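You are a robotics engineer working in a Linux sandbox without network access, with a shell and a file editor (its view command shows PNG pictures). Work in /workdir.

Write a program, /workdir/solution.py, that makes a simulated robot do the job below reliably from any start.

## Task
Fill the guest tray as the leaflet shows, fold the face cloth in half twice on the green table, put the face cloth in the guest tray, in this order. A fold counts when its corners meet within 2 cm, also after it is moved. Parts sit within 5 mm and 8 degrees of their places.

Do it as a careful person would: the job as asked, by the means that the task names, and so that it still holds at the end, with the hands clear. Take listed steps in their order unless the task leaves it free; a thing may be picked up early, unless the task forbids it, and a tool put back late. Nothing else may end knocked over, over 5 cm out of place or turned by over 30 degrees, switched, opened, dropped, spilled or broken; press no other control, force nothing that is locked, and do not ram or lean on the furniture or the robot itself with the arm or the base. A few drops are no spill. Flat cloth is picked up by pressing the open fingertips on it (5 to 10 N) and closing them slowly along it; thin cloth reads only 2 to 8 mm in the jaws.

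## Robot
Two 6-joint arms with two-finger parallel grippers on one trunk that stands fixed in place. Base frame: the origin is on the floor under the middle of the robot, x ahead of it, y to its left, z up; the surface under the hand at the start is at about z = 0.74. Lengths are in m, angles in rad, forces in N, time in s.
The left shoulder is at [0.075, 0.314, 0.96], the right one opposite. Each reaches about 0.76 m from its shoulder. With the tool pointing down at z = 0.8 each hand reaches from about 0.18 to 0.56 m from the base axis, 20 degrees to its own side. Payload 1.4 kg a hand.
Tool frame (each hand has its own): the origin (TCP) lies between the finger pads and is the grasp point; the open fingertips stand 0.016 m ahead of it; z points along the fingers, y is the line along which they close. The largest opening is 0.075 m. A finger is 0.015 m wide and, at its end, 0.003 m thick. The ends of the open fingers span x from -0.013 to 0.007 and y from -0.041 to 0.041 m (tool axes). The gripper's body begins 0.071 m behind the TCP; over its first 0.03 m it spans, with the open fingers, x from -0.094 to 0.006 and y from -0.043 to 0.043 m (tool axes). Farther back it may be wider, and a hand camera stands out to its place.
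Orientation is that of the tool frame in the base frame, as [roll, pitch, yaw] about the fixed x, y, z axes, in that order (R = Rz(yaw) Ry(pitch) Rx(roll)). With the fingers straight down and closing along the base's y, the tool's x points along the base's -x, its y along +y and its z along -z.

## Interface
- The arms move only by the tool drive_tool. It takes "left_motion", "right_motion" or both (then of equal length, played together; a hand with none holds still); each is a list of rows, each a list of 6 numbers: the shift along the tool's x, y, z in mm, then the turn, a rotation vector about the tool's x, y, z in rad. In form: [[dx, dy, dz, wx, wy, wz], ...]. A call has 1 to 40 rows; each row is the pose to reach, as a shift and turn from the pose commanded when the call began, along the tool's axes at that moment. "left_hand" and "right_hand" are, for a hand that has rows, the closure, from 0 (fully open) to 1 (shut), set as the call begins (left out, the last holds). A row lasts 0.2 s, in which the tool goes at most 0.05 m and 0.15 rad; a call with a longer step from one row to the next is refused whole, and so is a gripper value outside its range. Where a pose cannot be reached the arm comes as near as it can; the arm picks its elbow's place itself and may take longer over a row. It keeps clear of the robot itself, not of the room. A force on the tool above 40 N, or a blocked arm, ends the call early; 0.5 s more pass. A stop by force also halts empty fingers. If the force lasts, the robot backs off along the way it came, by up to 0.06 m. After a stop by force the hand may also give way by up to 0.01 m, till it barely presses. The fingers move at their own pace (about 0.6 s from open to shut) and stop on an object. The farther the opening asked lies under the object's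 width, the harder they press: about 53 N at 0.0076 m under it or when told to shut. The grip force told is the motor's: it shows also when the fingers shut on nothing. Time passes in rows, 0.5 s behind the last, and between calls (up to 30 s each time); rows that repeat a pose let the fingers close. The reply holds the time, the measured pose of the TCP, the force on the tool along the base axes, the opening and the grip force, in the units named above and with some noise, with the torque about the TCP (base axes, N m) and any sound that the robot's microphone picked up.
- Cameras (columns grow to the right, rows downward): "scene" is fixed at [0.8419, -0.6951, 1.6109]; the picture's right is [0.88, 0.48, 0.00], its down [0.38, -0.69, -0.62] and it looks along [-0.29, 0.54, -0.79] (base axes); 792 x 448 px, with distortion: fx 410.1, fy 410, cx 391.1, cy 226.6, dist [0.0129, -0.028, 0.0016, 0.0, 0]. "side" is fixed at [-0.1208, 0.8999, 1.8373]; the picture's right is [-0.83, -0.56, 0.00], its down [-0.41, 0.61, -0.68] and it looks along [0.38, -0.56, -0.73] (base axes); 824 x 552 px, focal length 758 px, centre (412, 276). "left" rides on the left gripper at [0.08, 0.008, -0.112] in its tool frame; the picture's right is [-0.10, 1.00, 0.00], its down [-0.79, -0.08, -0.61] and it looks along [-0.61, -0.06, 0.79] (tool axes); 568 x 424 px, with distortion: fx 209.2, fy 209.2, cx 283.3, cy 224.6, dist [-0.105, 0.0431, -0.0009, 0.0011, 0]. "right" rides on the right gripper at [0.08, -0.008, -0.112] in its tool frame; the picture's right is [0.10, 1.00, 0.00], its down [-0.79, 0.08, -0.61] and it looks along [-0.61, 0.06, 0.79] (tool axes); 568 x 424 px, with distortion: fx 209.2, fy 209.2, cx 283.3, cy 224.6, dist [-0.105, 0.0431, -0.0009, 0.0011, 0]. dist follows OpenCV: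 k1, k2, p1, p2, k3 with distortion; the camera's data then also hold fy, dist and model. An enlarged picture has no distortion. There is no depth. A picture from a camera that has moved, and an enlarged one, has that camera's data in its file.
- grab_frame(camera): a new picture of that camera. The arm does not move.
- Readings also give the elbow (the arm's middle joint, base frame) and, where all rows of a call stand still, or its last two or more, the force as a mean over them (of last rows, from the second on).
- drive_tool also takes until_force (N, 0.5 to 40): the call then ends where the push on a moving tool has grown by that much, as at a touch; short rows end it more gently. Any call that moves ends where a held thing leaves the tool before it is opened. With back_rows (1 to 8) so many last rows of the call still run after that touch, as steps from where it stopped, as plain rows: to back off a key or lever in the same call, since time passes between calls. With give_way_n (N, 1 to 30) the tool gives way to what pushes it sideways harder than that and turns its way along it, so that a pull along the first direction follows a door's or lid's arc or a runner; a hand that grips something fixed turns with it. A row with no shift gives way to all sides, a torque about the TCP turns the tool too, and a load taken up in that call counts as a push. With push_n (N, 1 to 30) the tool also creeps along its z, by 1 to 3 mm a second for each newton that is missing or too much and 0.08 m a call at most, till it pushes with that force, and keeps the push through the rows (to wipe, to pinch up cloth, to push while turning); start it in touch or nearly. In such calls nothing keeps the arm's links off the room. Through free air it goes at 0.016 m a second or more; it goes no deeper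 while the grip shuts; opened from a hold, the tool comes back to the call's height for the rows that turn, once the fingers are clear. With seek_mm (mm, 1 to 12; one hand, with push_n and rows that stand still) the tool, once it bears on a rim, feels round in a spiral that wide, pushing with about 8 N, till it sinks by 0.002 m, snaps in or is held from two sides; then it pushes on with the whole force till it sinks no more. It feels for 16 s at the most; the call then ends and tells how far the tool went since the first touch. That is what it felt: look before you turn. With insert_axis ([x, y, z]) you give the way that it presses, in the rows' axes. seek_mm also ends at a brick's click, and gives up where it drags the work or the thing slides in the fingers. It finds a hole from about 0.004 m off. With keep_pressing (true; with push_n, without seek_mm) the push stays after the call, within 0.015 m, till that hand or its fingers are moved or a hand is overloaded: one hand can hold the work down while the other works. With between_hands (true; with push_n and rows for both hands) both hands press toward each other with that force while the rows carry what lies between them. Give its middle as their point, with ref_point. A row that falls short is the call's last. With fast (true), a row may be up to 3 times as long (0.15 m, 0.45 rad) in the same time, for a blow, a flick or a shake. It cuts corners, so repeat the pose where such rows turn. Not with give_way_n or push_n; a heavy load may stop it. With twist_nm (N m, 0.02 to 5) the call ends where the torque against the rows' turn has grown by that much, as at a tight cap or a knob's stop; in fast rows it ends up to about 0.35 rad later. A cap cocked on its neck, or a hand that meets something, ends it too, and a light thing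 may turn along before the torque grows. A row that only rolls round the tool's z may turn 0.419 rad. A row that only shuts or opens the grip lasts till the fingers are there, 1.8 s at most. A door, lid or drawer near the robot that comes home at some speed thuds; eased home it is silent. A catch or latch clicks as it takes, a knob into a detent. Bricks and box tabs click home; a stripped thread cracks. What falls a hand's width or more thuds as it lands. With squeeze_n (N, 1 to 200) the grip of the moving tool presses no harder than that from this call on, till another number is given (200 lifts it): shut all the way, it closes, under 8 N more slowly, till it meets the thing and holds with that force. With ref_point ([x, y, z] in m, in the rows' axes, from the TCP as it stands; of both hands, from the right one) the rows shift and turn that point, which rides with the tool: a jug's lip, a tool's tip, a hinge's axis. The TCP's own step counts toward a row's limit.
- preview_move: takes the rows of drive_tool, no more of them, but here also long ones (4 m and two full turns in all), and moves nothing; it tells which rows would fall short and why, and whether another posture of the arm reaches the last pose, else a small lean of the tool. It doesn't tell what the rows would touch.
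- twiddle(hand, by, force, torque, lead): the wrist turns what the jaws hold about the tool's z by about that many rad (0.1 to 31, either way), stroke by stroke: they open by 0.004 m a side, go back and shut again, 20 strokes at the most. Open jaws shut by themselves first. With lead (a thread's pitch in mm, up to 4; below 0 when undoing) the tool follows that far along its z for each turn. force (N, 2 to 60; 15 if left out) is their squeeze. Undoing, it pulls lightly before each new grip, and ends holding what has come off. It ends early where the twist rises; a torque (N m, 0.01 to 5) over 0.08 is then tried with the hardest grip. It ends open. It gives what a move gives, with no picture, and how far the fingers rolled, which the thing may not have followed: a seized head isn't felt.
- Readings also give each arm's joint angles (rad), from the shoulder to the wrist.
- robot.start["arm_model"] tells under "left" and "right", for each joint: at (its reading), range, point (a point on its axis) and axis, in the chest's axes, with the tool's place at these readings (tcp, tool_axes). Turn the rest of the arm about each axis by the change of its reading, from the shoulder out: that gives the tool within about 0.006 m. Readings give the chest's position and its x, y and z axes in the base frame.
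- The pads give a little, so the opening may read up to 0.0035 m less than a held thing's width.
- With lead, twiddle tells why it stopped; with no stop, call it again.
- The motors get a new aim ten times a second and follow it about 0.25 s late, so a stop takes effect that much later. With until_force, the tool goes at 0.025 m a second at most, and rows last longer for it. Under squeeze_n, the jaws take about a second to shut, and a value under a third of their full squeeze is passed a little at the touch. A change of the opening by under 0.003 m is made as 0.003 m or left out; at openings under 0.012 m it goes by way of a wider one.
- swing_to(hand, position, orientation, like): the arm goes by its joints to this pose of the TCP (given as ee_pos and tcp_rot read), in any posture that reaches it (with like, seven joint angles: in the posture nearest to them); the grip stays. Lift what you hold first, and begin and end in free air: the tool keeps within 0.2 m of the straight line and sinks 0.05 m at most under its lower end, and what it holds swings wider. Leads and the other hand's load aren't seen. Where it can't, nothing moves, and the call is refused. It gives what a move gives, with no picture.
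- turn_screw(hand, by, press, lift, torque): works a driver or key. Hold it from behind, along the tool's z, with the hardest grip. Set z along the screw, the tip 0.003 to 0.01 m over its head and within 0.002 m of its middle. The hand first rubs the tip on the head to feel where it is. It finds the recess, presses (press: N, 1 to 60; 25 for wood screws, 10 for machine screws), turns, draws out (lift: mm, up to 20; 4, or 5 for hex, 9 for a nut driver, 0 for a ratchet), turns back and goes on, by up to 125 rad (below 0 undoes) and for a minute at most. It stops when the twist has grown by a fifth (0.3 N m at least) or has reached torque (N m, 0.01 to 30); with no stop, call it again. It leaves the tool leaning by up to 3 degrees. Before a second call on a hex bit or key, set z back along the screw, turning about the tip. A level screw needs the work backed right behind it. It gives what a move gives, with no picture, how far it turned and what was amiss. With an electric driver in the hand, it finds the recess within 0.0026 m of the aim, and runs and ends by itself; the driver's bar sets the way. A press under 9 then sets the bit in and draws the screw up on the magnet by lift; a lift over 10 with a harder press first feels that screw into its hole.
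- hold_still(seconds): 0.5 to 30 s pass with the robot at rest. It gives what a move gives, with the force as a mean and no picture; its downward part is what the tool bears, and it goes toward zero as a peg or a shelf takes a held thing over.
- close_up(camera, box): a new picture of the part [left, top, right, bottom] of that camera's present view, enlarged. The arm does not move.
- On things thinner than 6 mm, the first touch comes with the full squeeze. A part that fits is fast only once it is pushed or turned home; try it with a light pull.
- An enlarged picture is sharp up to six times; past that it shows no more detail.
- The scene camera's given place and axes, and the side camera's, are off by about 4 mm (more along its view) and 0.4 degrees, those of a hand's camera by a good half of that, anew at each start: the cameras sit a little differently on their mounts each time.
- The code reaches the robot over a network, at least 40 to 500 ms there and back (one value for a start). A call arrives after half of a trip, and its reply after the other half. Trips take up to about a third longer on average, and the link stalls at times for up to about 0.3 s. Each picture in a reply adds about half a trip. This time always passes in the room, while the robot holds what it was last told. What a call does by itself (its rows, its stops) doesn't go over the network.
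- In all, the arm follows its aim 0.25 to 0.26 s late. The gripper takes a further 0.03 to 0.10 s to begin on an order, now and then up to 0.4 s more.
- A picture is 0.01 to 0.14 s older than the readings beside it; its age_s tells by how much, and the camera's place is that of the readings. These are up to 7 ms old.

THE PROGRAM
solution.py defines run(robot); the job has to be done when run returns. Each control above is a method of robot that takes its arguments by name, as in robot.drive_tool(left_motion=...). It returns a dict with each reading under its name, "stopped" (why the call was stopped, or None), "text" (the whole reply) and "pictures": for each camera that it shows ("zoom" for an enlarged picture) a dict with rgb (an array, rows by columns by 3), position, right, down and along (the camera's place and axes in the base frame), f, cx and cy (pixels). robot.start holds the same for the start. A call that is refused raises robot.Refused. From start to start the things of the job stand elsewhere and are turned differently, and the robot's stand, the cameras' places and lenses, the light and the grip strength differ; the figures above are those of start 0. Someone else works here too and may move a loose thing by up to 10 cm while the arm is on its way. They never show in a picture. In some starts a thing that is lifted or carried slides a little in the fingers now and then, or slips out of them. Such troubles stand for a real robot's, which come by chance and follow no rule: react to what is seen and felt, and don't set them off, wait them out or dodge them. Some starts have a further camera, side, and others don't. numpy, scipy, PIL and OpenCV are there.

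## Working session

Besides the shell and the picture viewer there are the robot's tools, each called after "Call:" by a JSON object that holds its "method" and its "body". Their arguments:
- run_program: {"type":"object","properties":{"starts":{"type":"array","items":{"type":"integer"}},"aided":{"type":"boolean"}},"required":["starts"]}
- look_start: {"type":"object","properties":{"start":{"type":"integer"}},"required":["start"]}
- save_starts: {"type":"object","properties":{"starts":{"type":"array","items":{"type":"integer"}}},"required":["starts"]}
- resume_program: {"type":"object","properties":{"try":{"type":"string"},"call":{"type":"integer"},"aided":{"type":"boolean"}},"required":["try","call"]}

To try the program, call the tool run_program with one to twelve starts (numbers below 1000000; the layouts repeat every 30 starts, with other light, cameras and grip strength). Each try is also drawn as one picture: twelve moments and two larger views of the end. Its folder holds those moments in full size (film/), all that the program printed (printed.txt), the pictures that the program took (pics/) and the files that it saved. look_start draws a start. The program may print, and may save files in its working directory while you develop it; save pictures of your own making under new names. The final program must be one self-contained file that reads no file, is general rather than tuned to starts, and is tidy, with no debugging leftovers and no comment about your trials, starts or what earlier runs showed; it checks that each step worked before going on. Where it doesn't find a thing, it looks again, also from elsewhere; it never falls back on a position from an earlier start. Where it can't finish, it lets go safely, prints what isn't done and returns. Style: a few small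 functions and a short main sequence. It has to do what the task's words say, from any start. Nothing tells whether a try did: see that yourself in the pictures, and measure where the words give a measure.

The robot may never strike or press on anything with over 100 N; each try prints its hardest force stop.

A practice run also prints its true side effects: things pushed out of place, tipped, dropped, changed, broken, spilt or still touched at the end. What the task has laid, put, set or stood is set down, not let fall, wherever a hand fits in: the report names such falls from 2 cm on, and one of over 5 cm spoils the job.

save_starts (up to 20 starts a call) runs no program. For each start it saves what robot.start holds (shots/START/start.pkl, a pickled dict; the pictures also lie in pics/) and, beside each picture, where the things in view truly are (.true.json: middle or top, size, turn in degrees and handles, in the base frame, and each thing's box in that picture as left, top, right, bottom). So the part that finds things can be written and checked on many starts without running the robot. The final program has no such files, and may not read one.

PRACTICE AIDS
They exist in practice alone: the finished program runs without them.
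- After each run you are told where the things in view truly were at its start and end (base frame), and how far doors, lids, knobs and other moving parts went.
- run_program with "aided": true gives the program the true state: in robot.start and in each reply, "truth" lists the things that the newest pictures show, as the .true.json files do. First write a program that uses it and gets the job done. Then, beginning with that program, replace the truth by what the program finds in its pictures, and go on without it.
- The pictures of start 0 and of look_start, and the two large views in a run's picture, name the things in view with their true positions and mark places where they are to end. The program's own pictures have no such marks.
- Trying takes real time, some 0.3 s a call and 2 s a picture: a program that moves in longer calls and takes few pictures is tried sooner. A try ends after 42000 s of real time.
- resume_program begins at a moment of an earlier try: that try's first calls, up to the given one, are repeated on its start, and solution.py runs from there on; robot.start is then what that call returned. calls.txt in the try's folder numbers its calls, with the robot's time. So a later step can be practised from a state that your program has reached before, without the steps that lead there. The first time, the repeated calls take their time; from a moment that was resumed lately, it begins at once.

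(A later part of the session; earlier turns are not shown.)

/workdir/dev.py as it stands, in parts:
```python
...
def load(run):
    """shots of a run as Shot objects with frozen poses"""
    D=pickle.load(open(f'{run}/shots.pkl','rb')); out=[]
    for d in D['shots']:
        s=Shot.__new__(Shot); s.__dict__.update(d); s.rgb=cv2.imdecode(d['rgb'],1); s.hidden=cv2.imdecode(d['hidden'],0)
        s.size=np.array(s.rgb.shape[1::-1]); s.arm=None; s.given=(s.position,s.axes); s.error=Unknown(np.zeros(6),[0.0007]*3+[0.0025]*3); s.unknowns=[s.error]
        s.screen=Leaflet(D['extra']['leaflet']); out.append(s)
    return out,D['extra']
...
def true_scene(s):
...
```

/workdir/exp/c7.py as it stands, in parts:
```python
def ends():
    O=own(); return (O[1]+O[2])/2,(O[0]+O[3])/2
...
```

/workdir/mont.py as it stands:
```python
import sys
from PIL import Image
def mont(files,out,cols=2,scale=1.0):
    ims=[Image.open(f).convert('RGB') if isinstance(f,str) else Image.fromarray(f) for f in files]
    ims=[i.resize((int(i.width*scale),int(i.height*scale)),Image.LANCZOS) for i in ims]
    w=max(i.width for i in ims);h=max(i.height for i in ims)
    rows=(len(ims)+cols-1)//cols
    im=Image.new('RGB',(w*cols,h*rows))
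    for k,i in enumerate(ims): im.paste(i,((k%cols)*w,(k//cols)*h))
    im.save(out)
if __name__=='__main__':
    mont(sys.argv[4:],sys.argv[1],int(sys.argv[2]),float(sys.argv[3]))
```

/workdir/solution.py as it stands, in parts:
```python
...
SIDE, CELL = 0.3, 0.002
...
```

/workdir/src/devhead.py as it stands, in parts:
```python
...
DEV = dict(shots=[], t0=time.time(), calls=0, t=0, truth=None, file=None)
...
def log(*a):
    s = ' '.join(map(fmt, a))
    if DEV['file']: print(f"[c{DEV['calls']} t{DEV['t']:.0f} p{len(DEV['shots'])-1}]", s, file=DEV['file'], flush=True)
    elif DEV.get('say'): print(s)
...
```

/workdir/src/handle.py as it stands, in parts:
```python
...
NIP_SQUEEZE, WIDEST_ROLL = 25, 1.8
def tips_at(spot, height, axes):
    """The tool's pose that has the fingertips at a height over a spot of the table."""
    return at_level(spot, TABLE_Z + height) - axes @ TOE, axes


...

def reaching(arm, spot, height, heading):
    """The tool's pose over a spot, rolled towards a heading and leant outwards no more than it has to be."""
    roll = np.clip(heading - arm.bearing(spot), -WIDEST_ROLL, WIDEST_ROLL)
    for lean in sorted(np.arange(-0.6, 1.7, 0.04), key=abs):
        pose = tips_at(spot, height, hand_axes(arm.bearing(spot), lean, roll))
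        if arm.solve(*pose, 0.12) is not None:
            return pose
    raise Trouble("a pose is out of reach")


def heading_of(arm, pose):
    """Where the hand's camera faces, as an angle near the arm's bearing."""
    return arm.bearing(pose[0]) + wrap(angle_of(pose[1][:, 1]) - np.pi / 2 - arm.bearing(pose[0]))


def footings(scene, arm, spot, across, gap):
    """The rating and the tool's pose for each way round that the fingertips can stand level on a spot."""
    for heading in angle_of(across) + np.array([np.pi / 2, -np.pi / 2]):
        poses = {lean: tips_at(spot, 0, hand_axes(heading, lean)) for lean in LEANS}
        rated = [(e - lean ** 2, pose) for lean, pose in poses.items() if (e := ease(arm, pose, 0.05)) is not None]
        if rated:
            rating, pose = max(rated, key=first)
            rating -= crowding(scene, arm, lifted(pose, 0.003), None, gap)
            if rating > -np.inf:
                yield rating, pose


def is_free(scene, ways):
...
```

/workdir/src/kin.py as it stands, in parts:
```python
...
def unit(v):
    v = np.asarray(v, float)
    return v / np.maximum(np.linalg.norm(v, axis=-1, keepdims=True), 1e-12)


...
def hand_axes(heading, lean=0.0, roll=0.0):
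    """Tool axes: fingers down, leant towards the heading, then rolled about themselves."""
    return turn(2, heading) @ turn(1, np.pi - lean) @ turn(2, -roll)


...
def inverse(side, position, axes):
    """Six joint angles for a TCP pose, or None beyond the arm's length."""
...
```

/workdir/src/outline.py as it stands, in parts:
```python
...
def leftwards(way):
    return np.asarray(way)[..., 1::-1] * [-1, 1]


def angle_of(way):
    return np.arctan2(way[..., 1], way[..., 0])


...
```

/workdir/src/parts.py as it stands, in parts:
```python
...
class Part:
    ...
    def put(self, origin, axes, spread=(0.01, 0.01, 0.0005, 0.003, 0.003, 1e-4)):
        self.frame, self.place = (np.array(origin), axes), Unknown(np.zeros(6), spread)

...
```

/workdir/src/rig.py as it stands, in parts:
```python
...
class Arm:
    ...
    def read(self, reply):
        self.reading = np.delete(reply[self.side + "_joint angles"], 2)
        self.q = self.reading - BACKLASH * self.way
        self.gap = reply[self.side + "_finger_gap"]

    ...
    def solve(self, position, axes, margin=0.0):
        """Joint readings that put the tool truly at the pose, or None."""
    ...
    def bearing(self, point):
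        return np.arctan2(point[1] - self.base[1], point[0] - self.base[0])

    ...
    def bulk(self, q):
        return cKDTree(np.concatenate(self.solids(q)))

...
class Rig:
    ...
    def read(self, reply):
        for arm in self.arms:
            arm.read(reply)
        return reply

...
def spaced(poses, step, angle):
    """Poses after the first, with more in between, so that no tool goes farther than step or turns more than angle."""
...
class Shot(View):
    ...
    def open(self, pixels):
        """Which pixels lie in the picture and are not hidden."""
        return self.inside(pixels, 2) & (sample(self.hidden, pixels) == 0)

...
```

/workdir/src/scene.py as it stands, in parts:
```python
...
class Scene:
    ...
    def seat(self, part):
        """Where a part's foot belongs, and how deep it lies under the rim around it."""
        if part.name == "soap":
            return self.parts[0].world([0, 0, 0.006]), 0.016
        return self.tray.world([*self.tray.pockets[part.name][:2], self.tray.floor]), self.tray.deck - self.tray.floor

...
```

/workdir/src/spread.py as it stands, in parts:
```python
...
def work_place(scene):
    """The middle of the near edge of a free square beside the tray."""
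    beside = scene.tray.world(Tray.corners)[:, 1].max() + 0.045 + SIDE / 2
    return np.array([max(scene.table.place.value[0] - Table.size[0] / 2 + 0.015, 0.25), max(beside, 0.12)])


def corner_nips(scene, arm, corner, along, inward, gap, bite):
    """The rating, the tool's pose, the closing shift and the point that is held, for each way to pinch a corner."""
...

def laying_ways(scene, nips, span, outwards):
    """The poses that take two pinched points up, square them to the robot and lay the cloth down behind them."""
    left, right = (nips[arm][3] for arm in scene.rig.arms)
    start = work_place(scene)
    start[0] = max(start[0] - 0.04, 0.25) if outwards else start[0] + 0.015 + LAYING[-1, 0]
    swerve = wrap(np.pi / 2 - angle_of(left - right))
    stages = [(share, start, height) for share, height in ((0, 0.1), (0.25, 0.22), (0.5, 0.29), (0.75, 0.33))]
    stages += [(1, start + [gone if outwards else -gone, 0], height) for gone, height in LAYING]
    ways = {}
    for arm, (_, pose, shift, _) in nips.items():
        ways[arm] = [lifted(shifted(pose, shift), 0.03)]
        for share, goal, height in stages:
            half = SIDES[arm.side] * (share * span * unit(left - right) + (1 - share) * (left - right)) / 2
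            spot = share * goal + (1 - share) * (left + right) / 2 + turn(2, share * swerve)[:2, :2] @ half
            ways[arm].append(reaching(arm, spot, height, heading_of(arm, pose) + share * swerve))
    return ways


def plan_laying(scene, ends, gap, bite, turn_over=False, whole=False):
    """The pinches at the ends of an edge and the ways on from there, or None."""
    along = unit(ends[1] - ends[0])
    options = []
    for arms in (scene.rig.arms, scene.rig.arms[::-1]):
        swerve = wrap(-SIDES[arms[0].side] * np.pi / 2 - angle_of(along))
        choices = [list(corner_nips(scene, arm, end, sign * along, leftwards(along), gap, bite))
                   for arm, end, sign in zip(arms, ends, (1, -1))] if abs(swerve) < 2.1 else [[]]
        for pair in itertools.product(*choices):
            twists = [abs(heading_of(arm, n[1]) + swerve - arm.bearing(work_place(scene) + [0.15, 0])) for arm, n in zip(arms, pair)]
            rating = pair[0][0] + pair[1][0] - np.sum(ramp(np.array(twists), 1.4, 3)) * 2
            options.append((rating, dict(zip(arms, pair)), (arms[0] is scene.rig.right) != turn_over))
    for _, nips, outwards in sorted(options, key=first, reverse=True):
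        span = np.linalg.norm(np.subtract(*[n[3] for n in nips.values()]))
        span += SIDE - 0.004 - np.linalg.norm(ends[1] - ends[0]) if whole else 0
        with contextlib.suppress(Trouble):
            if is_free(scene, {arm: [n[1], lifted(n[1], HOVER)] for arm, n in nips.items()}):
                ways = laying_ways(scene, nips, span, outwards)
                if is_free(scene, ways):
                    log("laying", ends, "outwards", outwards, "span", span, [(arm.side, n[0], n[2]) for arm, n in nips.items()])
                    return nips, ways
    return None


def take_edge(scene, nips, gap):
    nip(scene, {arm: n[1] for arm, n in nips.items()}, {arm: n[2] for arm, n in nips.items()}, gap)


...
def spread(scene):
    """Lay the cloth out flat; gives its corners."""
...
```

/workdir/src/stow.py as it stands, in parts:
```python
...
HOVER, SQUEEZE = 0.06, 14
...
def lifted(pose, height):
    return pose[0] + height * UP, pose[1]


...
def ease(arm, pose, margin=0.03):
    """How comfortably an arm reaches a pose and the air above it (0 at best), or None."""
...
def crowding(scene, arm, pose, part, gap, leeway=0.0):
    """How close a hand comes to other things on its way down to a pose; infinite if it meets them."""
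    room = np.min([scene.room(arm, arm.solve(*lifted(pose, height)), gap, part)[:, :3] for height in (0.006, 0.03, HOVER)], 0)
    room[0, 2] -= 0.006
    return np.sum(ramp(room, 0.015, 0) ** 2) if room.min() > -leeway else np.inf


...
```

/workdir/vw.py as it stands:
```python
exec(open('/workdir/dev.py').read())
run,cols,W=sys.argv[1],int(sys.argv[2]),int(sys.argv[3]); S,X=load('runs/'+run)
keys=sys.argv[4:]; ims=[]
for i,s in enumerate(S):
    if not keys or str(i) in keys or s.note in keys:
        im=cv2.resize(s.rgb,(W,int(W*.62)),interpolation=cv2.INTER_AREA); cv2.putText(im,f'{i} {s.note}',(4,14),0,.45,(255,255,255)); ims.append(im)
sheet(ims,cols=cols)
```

```bash
cd /workdir && cat > /tmp/t2.py <<'E'
exec(open('/workdir/dev.py').read())
DEV['say']=0
import collections
WHY=collections.Counter()
def is_free(scene, ways):
    n=len(next(iter(ways.values())))
    ways = spaced({arm: [way[0], *way] for arm, way in ways.items()}, 0.05, 0.2)
    paths = {arm: [arm.solve(*pose, 0.01) for pose in way] for arm, way in ways.items()}
    for arm,path in paths.items():
        for i,q in enumerate(path):
            if q is None:
                q=inverse(arm.side,*ways[arm][i])
                WHY[(n,'reach',arm.side,i,len(path),None if q is None else tuple(np.flatnonzero((q<arm.limits[:,0]+.02)|(q>arm.limits[:,1]-.02))))]+=1; return False
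    for arm, path in paths.items():
        other = scene.rig.other(arm)
        for i, q in enumerate(path):
            room = scene.room(arm, q, 0.03, neighbour=other.bulk(paths[other][i]) if other in paths else None)
            room[0, 1] = np.inf
            if room.min() < 0:
                WHY[(n,'room',arm.side,i,len(path),tuple(map(int,np.unravel_index(room.argmin(),room.shape))))]+=1
                return False
    return True
for s in (0,3):
    sc=true_scene(s); sc.heap=None
    for a in sc.rig.arms: a.parked_bulk=a.bulk(a.parked)
    for p in sc.parts: p.put(sc.seat(p)[0],np.eye(3)); p.stowed=True
    w=work_place(sc); Q=w+np.array([[0,-.15],[.3,-.15],[.3,.15],[0,.15]]); t=time.time(); out=[]
    for e,to in ((Q[[0,1]],0),(Q[[2,3]],0),(np.array([Q[0]+[.05,.15],Q[0]+[.05,0]]),0),(np.array([Q[0]+[.05,.03],Q[0]+[.2,.03]]),0)):
        WHY.clear()
        P=plan_laying(sc,e,.044,.03,to); print(s,e.round(2).tolist(),bool(P),dict(WHY))
        along=unit(e[1]-e[0])
        print('   ',[[len(list(corner_nips(sc,arm,end,sg*along,leftwards(along),.044,.03))) for arm in sc.rig.arms] for end,sg in zip(e,(1,-1))])
E
python3 /tmp/t2.py; grep -n "def ease" -A14 src/stow.py; grep -n "def crowding" -A12 src/stow.py; grep -n "^LEANS\|^HOVER\|HOVER," src/*.py | head -3
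```

```text
0 [[0.28, 0.01], [0.57, 0.01]] False {(2, 'room', 'left', 0, 3, (8, 0)): 5, (12, 'room', 'right', 2, 31, (8, 0)): 2, (2, 'room', 'right', 0, 3, (8, 0)): 4, (12, 'room', 'right', 0, 31, (8, 0)): 1, (2, 'room', 'right', 1, 3, (8, 0)): 2, (2, 'room', 'left', 2, 3, (8, 0)): 1, (2, 'room', 'right', 0, 3, (0, 2)): 3, (12, 'room', 'right', 3, 30, (8, 0)): 1, (12, 'room', 'right', 1, 30, (8, 0)): 2}
    [[3, 4], [3, 3]]
0 [[0.57, 0.31], [0.28, 0.31]] False {}
    [[4, 0], [4, 0]]
0 [[0.32, 0.16], [0.32, 0.01]] False {(2, 'room', 'left', 0, 3, (8, 0)): 6, (2, 'room', 'left', 0, 3, (8, 2)): 13, (2, 'room', 'right', 0, 3, (8, 0)): 1}
    [[5, 4], [3, 4]]
0 [[0.32, 0.04], [0.48, 0.04]] False {(2, 'room', 'right', 0, 3, (8, 2)): 12, (2, 'room', 'right', 0, 3, (8, 0)): 8, (2, 'room', 'left', 0, 3, (8, 2)): 7, (2, 'room', 'left', 0, 3, (8, 0)): 2}
    [[3, 4], [5, 3]]
3 [[0.28, -0.03], [0.57, -0.03]] False {(2, 'room', 'left', 0, 3, (8, 0)): 6, (2, 'room', 'right', 0, 3, (8, 0)): 4, (2, 'room', 'left', 0, 3, (0, 2)): 4, (2, 'room', 'right', 0, 3, (1, 1)): 1, (2, 'room', 'left', 1, 3, (8, 0)): 2}
    [[3, 4], [2, 3]]
3 [[0.57, 0.27], [0.28, 0.27]] False {(2, 'room', 'left', 1, 3, (8, 0)): 6, (2, 'room', 'left', 2, 3, (8, 0)): 2}
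    [[4, 0], [5, 2]]
3 [[0.32, 0.12], [0.32, -0.03]] False {(2, 'room', 'left', 0, 3, (8, 0)): 10, (2, 'room', 'left', 0, 3, (8, 2)): 8, (12, 'room', 'left', 1, 26, (8, 2)): 1, (12, 'room', 'left', 0, 26, (8, 2)): 1}
    [[5, 4], [3, 4]]
3 [[0.32, 0.0], [0.48, 0.0]] False {(2, 'room', 'right', 0, 3, (8, 2)): 13, (2, 'room', 'right', 0, 3, (8, 0)): 3, (2, 'room', 'left', 0, 3, (8, 0)): 2, (2, 'room', 'left', 0, 3, (8, 2)): 7}
    [[3, 4], [4, 3]]
24:def ease(arm, pose, margin=0.03):
25-    """How comfortably an arm reaches a pose and the air above it (0 at best), or None."""
26-    postures = [arm.solve(*lifted(pose, height), margin) for height in (-0.005, HOVER)]
27-    if any(q is None for q in postures):
28-        return None
29-    spare = np.minimum(postures - arm.limits[:, 0], arm.limits[:, 1] - postures).min(0)
30-    return -np.sum(ramp(spare, np.array([0.2, 0.2, 0.6, 0.2, 0.3, 0.3]), 0) ** 2) - 0.02 * postures[0][5] ** 2
31-
32-
33-def crowding(scene, arm, pose, part, gap, leeway=0.0):
34-    """How close a hand comes to other things on its way down to a pose; infinite if it meets them."""
35-    room = np.min([scene.room(arm, arm.solve(*lifted(pose, height)), gap, part)[:, :3] for height in (0.006, 0.03, HOVER)], 0)
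36-    room[0, 2] -= 0.006
37-    return np.sum(ramp(room, 0.015, 0) ** 2) if room.min() > -leeway else np.inf
38-
33:def crowding(scene, arm, pose, part, gap, leeway=0.0):
34-    """How close a hand comes to other things on its way down to a pose; infinite if it meets them."""
35-    room = np.min([scene.room(arm, arm.solve(*lifted(pose, height)), gap, part)[:, :3] for height in (0.006, 0.03, HOVER)], 0)
36-    room[0, 2] -= 0.006
37-    return np.sum(ramp(room, 0.015, 0) ** 2) if room.min() > -leeway else np.inf
38-
39-
40-def best_approach(scene, arm, part, hold, origin, gap):
41-    """The rating and the tool's pose of the best heading for a hold on a part that stands at origin."""
42-    turns = [turn(2, arm.bearing(origin) + angle) for angle in np.radians(np.arange(-135, 136, 15))]
43-    poses = [(origin + axes @ hold[0], axes @ hold[1]) for axes in turns]
44-    rated = sorted([(e, pose) for pose in poses if (e := ease(arm, pose)) is not None], key=first, reverse=True)
45-    best = -np.inf, None
src/stow.py:6:HOVER, SQUEEZE = 0.06, 14
src/stow.py:7:LEANS = (0.05, -0.1, 0.2, -0.25, 0.35, 0.5, -0.45, 0.62, 0.72, 0.8, 0.86, 0.92)
```

```bash
cd /workdir && python3 - <<'E'
exec(open('dev.py').read())
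for r in ('012','013','014','015'):
    try:
        S,X=load(f'runs/{r}_start0'); print(r,[(i,s.cam[0],s.note) for i,s in enumerate(S)])
    except Exception as e: print(r,e)
E
cat exp/cl.py | head -70
```

```text
012 [(0, 's', 'start'), (1, 's', 'zoom'), (2, 'l', 'over'), (3, 'l', 'pressed'), (4, 'l', 'shut')]
013 [(0, 's', 'start'), (1, 's', 'zoom'), (2, 'l', 'over'), (3, 'l', 'pressed'), (4, 'l', 'shut'), (5, 'l', 'lifted'), (6, 's', 'up'), (7, 's', 'hang'), (8, 'r', 'hang R'), (9, 's', 'hang2'), (10, 's', 'half'), (11, 's', 'laid'), (12, 's', 'free'), (13, 'l', 'over')]
014 [(0, 's', 'start'), (1, 's', 'hang'), (2, 'l', 'top'), (3, 's', 'kite'), (4, 's', 'both'), (5, 's', 'wide'), (6, 's', 'wide'), (7, 's', 'wide'), (8, 's', 'laid'), (9, 'l', 'top'), (10, 's', 'flat')]
015 [(0, 's', 'start'), (1, 's', 'both'), (2, 's', 'wide'), (3, 's', 'half'), (4, 's', 'laid'), (5, 's', 'flat')]
def tc():
    return true_things().get('cloth')
def snap(scene,note,around=None):
    s=scene.rig.look(None,around if around is not None else block((.25,-.05,.74),(.65,.45,1.1),1)); s.note=note
    c=tc(); log(note,c and ((np.array(c['own_corners'])*1000-[0,0,740]).round().astype(int).tolist(),c['lies_open'],c['top_z']),[ (a.pose()[0].round(3),a.gap) for a in scene.rig.arms])
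    return s
def zoom(scene,note,r=.2):
    return snap(scene,note,at_level(tc()['centre'],.75)+block([-r*.8,-r*.8,0],[r*.8,r*.8,.01],1))
def own(): return np.array(tc()['own_corners'])
def easy(arm,p,roll=0.0,lean=0.0):
    p=np.array(p,float)
    for l in np.arange(lean,2,.02):
        ax=hand_axes(arm.bearing(p),l,roll)
        if arm.solve(p-ax@[0,0,TIP],ax,.12) is not None: return p-ax@[0,0,TIP],ax
    raise Trouble('no lean')
def roll_for(arm,p,d):
    "closing axis along d"
    a=np.arctan2(d[1],d[0])-np.pi/2-arm.bearing(p)
    return (a+np.pi/2)%np.pi-np.pi/2
def pinch(rig,plan,gap,press=0.015,squeeze=25):
    rig.swing({a:a.solve(*easy(a,at_level(p,.85),r)) for a,(p,r) in plan.items()},gaps={a:gap for a in plan})
    rig.follow({a:[easy(a,at_level(p,z),r) for z in (.79,.755,.743-press,.743-press)] for a,(p,r) in plan.items()},.07)
    for a in plan: log('pressed',a.pose()[0]+a.pose()[1]@[0,0,TIP],DEV['last'][a.side+'_wrist_force'])
    rig.grip({a:0.0 for a in plan},squeeze,7)
    for a in plan: log('shut',a.gap,a.pose()[0]+a.pose()[1]@[0,0,TIP],DEV['last'][a.side+'_wrist_force'])
def top(scene,C=None,z=1.0):
    rig=scene.rig; L=rig.left; C=np.array(tc()['centre']) if C is None else C
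    rig.swing({L:L.solve(*easy(L,at_level(C,z),0,-.2))},gaps={L:.075}); rig.rest(); rig.look(L).note='top'
def guarded(robot,f):
    scene=dev_resume(robot)
    try: f(scene,scene.rig,*scene.rig.arms)
    except Exception:
        log(traceback.format_exc()); print(traceback.format_exc()[-200:])
    finally:
        dump(dict(table=scene.table.place.value,tray=scene.tray.place.value,leaflet=scene.leaflet.place.value))
def run(robot): guarded(robot,main)
def level(arm,p,d,z=.79):
    "tool axes with the closing axis level along d, least lean"
    h=np.arctan2(d[1],d[0])+np.pi/2; out=[]
    for hh in (h,h+np.pi):
        for l in np.arange(-.5,.9,.025):
            ax=hand_axes(hh,l); qs=[arm.solve(at_level(p,zz)-ax@[0,0,TIP],ax,.06) for zz in (.725,z)]
            if all(q is not None and q[2]>.6 for q in qs): out.append((abs(l)+.05*abs(qs[0][5]),ax))
    return min(out,key=first)[1]
def tip(p,ax,z=None): return (at_level(p,z) if z else np.array(p))-ax@[0,0,TIP],ax
def tipof(a): return a.pose()[0]+a.pose()[1]@[0,0,TIP]
def rollof(a,ax=None,p=None):
    p,ax=a.aim() if ax is None else (p,ax)
    y=spin(unit(np.cross(ax[:,2],-UP))*np.arccos(-ax[2,2]))@ax[:,1]
    return wrap(np.arctan2(y[1],y[0])-np.pi/2-a.bearing(p))
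def pinch2(rig,plan,gap,press=0.015,squeeze=25):
    plan={a:(p,level(a,p,d)) for a,(p,d) in plan.items()}
    rig.swing({a:a.solve(*easy(a,at_level(p,.86),rollof(a,ax,p))) for a,(p,ax) in plan.items()},gaps={a:gap for a in plan})
    rig.follow({a:[tip(p,ax,z) for z in (.79,.755,.743-press,.743-press)] for a,(p,ax) in plan.items()},.07)
    for a in plan: log('pressed',plan[a][0][:2],tipof(a),DEV['last'][a.side+'_wrist_force'],'lean',np.arccos(-plan[a][1][2,2]),'roll',rollof(a))
    for a in plan: rig.look(a,a.pose()[0]+block([-.05]*3,[.05]*3,1)).note='pressed'
    rig.grip({a:0.0 for a in plan},squeeze,7)
    for a in plan: log('shut',a.gap,tipof(a)); rig.look(a,a.pose()[0]+block([-.05]*3,[.05]*3,1)).note='shut'
    return plan
def release(rig,arms,gap=.03):
    rig.grip({a:gap for a in arms}); rig.follow({a:[lifted(a.aim(),.04),easy(a,tipof(a)+.12*UP,rollof(a))] for a in arms},.1)
    rig.swing({a:a.parked for a in arms})
def corners2(rig,pairs,inset=.012):
    O=own(); C=O.mean(0); plan={}
    for a,i in pairs:
        d=unit((C-O[i])*[1,1,0]); plan[a]=(O[i]+inset*d,d)
    return pinch2(rig,plan,.045)
def iron(rig,a,p,d,z=.737):
    d=unit(at_level(d,0.)); ax=level(a,p,d); ax=spin(np.cross(d,UP)*.05)@ax; p=at_level(p,0.)
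    rig.swing({a:a.solve(*easy(a,at_level(p,.84),rollof(a,ax,p)))},gaps={a:0.0})
```

```bash
cd /workdir && python3 vw.py 014_start0 4 400 0 1 2 3 4 5 8 10
```

```text
(no output)
```

View /workdir/v/s.png

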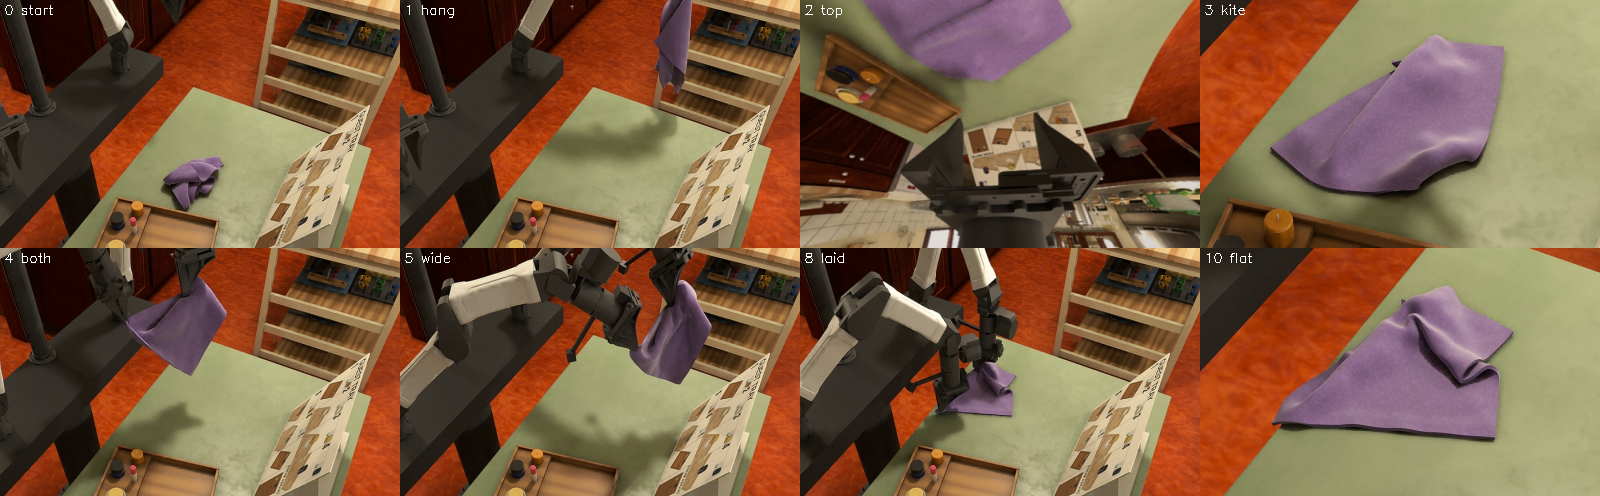

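```bash
cd /workdir && python3 - <<'E'
import re
h=open('src/handle.py').read()
h=h.replace('''def reaching(arm, spot, height, heading):
    """The tool's pose over a spot, rolled towards a heading and leant outwards no more than it has to be."""
    roll = np.clip(heading - arm.bearing(spot), -WIDEST_ROLL, WIDEST_ROLL)
    for lean in sorted(np.arange(-0.6, 1.7, 0.04), key=abs):
        pose = tips_at(spot, height, hand_axes(arm.bearing(spot), lean, roll))
''','''def reaching(arm, spot, height, heading, lean=0.0):
    """The tool's pose over a spot that comes nearest to a heading and an outward lean."""
    roll = np.clip(heading - arm.bearing(spot), -WIDEST_ROLL, WIDEST_ROLL)
    for more in sorted(np.arange(-0.9, 1.7, 0.04), key=abs):
        pose = tips_at(spot, height, hand_axes(arm.bearing(spot), lean + more, roll))
''')
a=h.index('def footings'); b=h.index('def is_free')
h=h[:a]+'''def footings(scene, arm, spot, across, gap):
    """The rating and the tool's pose for each way that the fingertips can stand level on a spot."""
    for way, lean in itertools.product((1, -1), (0.05, -0.2, 0.28, -0.42, 0.5, 0.7, 0.88)):
        pose = tips_at(spot, 0, hand_axes(angle_of(way * leftwards(across)), lean))
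        rating = ease(arm, pose, 0.05)
        if rating is not None:
            rating -= lean ** 2 + crowding(scene, arm, lifted(pose, 0.003), None, gap)
            if rating > -np.inf:
                yield rating, pose


'''+h[b:]
open('src/handle.py','w').write(h)
s=open('src/spread.py').read()
s=s.replace("def laying_ways(scene, nips, span, outwards):","def laying_ways(scene, nips, span, outwards, lean):").replace("heading_of(arm, pose) + share * swerve))","heading_of(arm, pose) + share * swerve, lean))")
a=s.index('    for _, nips, outwards in sorted(options'); b=s.index('def take_edge')
s=s[:a]+'''    options = (option for option in sorted(options, key=first, reverse=True)
               if is_free(scene, {arm: [n[1], lifted(n[1], HOVER)] for arm, n in option[1].items()}))
    for _, nips, outwards in itertools.islice(options, 25):
        span = np.linalg.norm(np.subtract(*[n[3] for n in nips.values()]))
        span += SIDE - 0.004 - np.linalg.norm(ends[1] - ends[0]) if whole else 0
        for lean in (0, 0.4, 0.8):
            with contextlib.suppress(Trouble):
                ways = laying_ways(scene, nips, span, outwards, lean)
                if is_free(scene, ways):
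                    log("laying", ends, "outwards", outwards, "span", span, lean, [(arm.side, n[0], n[2]) for arm, n in nips.items()])
                    return nips, ways
    return None


'''+s[b:]
open('src/spread.py','w').write(s)
E
time python3 /tmp/t2.py
```

```text
0 [[0.28, 0.01], [0.57, 0.01]] True {(2, 'room', 'left', 0, 3, (8, 0)): 6, (2, 'room', 'right', 0, 3, (8, 0)): 1, (12, 'room', 'right', 2, 31, (8, 0)): 1}
    [[15, 20], [6, 6]]
0 [[0.57, 0.31], [0.28, 0.31]] False {(2, 'room', 'right', 2, 3, (8, 0)): 7, (12, 'room', 'left', 2, 30, (8, 0)): 4, (12, 'room', 'left', 2, 29, (8, 0)): 4, (12, 'room', 'left', 3, 31, (8, 0)): 2, (2, 'room', 'left', 2, 3, (8, 0)): 2, (2, 'room', 'left', 1, 3, (8, 0)): 2, (12, 'room', 'left', 4, 32, (8, 0)): 1, (12, 'room', 'left', 2, 31, (8, 0)): 1, (12, 'room', 'left', 0, 30, (8, 0)): 1, (12, 'room', 'left', 0, 29, (8, 0)): 2, (2, 'room', 'left', 0, 3, (8, 0)): 1}
    [[17, 0], [18, 1]]
0 [[0.32, 0.16], [0.32, 0.01]] False {(2, 'room', 'left', 0, 3, (8, 0)): 97, (2, 'room', 'left', 0, 3, (8, 2)): 213, (12, 'room', 'left', 0, 26, (8, 2)): 13, (12, 'room', 'left', 0, 27, (8, 2)): 12, (12, 'room', 'left', 0, 28, (8, 2)): 11, (12, 'room', 'left', 0, 25, (8, 0)): 2, (12, 'room', 'left', 0, 26, (8, 0)): 3, (12, 'room', 'left', 0, 29, (8, 0)): 2, (12, 'room', 'left', 0, 25, (8, 2)): 2, (12, 'room', 'left', 0, 29, (8, 2)): 2, (12, 'room', 'left', 1, 26, (8, 0)): 1, (12, 'room', 'left', 9, 27, (8, 2)): 2, (12, 'room', 'right', 28, 29, (8, 2)): 2, (12, 'room', 'left', 1, 26, (8, 2)): 3, (12, 'room', 'left', 0, 27, (8, 0)): 2, (12, 'room', 'left', 1, 27, (8, 2)): 3, (12, 'room', 'left', 2, 27, (8, 2)): 4, (12, 'room', 'left', 9, 28, (8, 2)): 2, (2, 'room', 'left', 0, 3, (8, 1)): 6, (12, 'room', 'left', 8, 28, (8, 2)): 3, (12, 'room', 'left',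 0, 30, (8, 2)): 2, (12, 'room', 'left', 0, 28, (8, 0)): 2, (12, 'room', 'left', 0, 30, (8, 0)): 1, (2, 'room', 'right', 0, 3, (8, 1)): 1, (12, 'room', 'left', 3, 27, (8, 2)): 1}
    [[27, 13], [18, 22]]
0 [[0.32, 0.04], [0.48, 0.04]] False {(2, 'room', 'right', 0, 3, (8, 2)): 231, (2, 'room', 'right', 0, 3, (8, 0)): 98, (2, 'room', 'right', 0, 3, (8, 1)): 16, (2, 'room', 'left', 0, 3, (8, 2)): 92, (2, 'room', 'left', 0, 3, (8, 0)): 48, (2, 'room', 'right', 2, 3, (8, 0)): 5, (12, 'room', 'right', 0, 30, (8, 1)): 9, (12, 'room', 'right', 0, 29, (8, 1)): 4, (12, 'room', 'left', 0, 30, (8, 1)): 5, (12, 'room', 'left', 0, 29, (8, 1)): 7, (12, 'room', 'left', 0, 28, (8, 1)): 6, (2, 'room', 'left', 0, 3, (8, 1)): 6, (12, 'room', 'right', 0, 31, (8, 1)): 2, (12, 'room', 'right', 1, 31, (8, 1)): 4, (12, 'room', 'right', 1, 30, (8, 1)): 5, (12, 'room', 'left', 1, 31, (8, 0)): 1, (12, 'room', 'left', 1, 30, (8, 1)): 4, (12, 'room', 'left', 1, 29, (8, 2)): 1, (12, 'room', 'left', 1, 31, (8, 2)): 1, (12, 'room', 'left', 1, 28, (8, 1)): 2, (12, 'room', 'left', 0, 31, (8, 1)): 3, (2, 'room', 'right', 1, 3, (8, 0)): 2, (12, 'room', 'left', 1, 31, (8, 1)): 2, (12, 'room', 'left', 1, 29, (8, 1)): 1, (12, 'room', 'right', 1, 30, (8, 2)): 6, (12, 'room', 'left', 0, 30, (8, 2)): 2, (12, 'room', 'left', 0, 28, (8, 2)): 3, (12, 'room', 'right', 1, 31, (8, 2)): 2, (12, 'room', 'right', 0, 29, (8, 2)): 2, (12, 'room', 'right', 0, 31, (8, 2)): 1, (12, 'room', 'left', 0, 29, (8, 2)): 1, (12, 'room', 'right', 1, 27, (8, 2)): 1}
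    [[20, 22], [23, 12]]
3 [[0.28, -0.03], [0.57, -0.03]] True {(2, 'room', 'left', 0, 3, (8, 0)): 10, (2, 'room', 'left', 1, 3, (8, 0)): 1, (2, 'room', 'left', 2, 3, (8, 0)): 1, (12, 'room', 'left', 1, 30, (8, 0)): 1, (12, 'room', 'left', 2, 29, (8, 0)): 1, (12, 'room', 'right', 28, 29, (8, 2)): 1, (2, 'room', 'right', 0, 3, (8, 0)): 1, (12, 'room', 'right', 2, 31, (8, 0)): 1}
    [[14, 22], [3, 7]]
3 [[0.57, 0.27], [0.28, 0.27]] False {(2, 'room', 'right', 1, 3, (8, 0)): 2, (12, 'room', 'left', 2, 30, (8, 0)): 15, (12, 'room', 'left', 1, 29, (8, 0)): 4, (12, 'room', 'left', 3, 31, (8, 0)): 5, (12, 'room', 'left', 1, 30, (8, 0)): 3, (2, 'room', 'left', 1, 3, (8, 0)): 2, (2, 'room', 'left', 2, 3, (8, 0)): 8, (12, 'room', 'left', 3, 30, (8, 0)): 5, (12, 'room', 'left', 3, 32, (8, 0)): 1, (12, 'room', 'left', 1, 31, (8, 0)): 1, (2, 'room', 'right', 2, 3, (8, 0)): 3, (2, 'room', 'left', 0, 3, (8, 0)): 5, (12, 'room', 'left', 4, 32, (8, 0)): 2, (12, 'room', 'left', 2, 29, (8, 0)): 1, (12, 'room', 'left', 0, 30, (8, 0)): 2, (12, 'room', 'left', 0, 29, (8, 0)): 1, (12, 'room', 'left', 4, 31, (8, 0)): 1, (12, 'room', 'left', 5, 32, (8, 0)): 1}
    [[17, 0], [19, 2]]
3 [[0.32, 0.12], [0.32, -0.03]] False {(2, 'room', 'left', 0, 3, (8, 0)): 111, (2, 'room', 'left', 0, 3, (8, 2)): 216, (12, 'room', 'left', 0, 25, (8, 0)): 2, (12, 'room', 'left', 0, 26, (8, 0)): 3, (12, 'room', 'left', 0, 29, (8, 0)): 2, (12, 'room', 'left', 0, 26, (8, 2)): 13, (12, 'room', 'left', 0, 27, (8, 2)): 10, (12, 'room', 'left', 0, 28, (8, 2)): 9, (12, 'room', 'left', 0, 25, (8, 2)): 2, (12, 'room', 'left', 0, 29, (8, 2)): 4, (12, 'room', 'left', 1, 26, (8, 0)): 2, (12, 'room', 'left', 9, 27, (8, 2)): 2, (12, 'room', 'right', 28, 29, (8, 2)): 2, (12, 'room', 'left', 0, 27, (8, 0)): 1, (12, 'room', 'left',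 1, 27, (8, 2)): 4, (12, 'room', 'left', 2, 27, (8, 2)): 4, (12, 'room', 'left', 10, 29, (8, 2)): 2, (2, 'room', 'left', 0, 3, (8, 1)): 4, (12, 'room', 'left', 0, 28, (8, 0)): 2, (12, 'room', 'left', 0, 30, (8, 0)): 2, (2, 'room', 'right', 0, 3, (1, 1)): 4, (12, 'room', 'left', 1, 26, (8, 2)): 3, (12, 'room', 'left', 8, 28, (8, 2)): 3, (12, 'room', 'left', 0, 30, (8, 2)): 1, (2, 'room', 'right', 0, 3, (8, 1)): 1, (12, 'room', 'left', 3, 27, (8, 2)): 1, (12, 'room', 'left', 10, 28, (8, 2)): 1}
    [[28, 15], [17, 24]]
3 [[0.32, 0.0], [0.48, 0.0]] False {(2, 'room', 'right', 0, 3, (8, 2)): 194, (2, 'room', 'right', 0, 3, (8, 0)): 102, (2, 'room', 'right', 0, 3, (8, 1)): 14, (2, 'room', 'left', 0, 3, (8, 2)): 81, (2, 'room', 'left', 0, 3, (8, 0)): 45, (2, 'room', 'right', 2, 3, (8, 0)): 2, (2, 'room', 'left', 1, 3, (8, 0)): 1, (2, 'room', 'left', 0, 3, (8, 1)): 4, (12, 'room', 'left', 0, 29, (8, 1)): 7, (12, 'room', 'left', 0, 28, (8, 1)): 6, (12, 'room', 'right', 0, 30, (8, 1)): 8, (12, 'room', 'right', 0, 29, (8, 1)): 2, (12, 'room', 'right', 0, 31, (8, 1)): 2, (12, 'room', 'left', 0, 30, (8, 1)): 7, (12, 'room', 'right', 1, 31, (8, 0)): 1, (12, 'room', 'right', 1, 30, (8, 1)): 4, (12, 'room', 'left', 1, 30, (8, 1)): 5, (12, 'room', 'left', 1, 29, (8, 1)): 8, (12, 'room', 'left', 1, 31, (8, 0)): 1, (12, 'room', 'left', 1, 30, (8, 2)): 1, (12, 'room', 'left', 0, 31, (8, 2)): 2, (12, 'room', 'left', 0, 29, (8, 2)): 2, (12, 'room', 'left', 0, 30, (8, 2)): 2, (12, 'room', 'left', 0, 27, (8, 1)): 2, (12, 'room', 'right', 1, 31, (8, 1)): 3, (2, 'room', 'right', 1, 3, (8, 0)): 2, (12, 'room', 'right', 1, 30, (8, 2)): 5, (12, 'room', 'left', 0, 31, (8, 1)): 2, (12, 'room', 'right', 0, 29, (8, 0)): 2, (12, 'room', 'right', 0, 31, (8, 0)): 1, (12, 'room', 'right', 1, 31, (8, 2)): 1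, (12, 'room', 'right', 1, 27, (8, 2)): 1}
    [[18, 24], [17, 11]]
real	0m17.302s
user	0m17.453s
sys	0m0.044s
```

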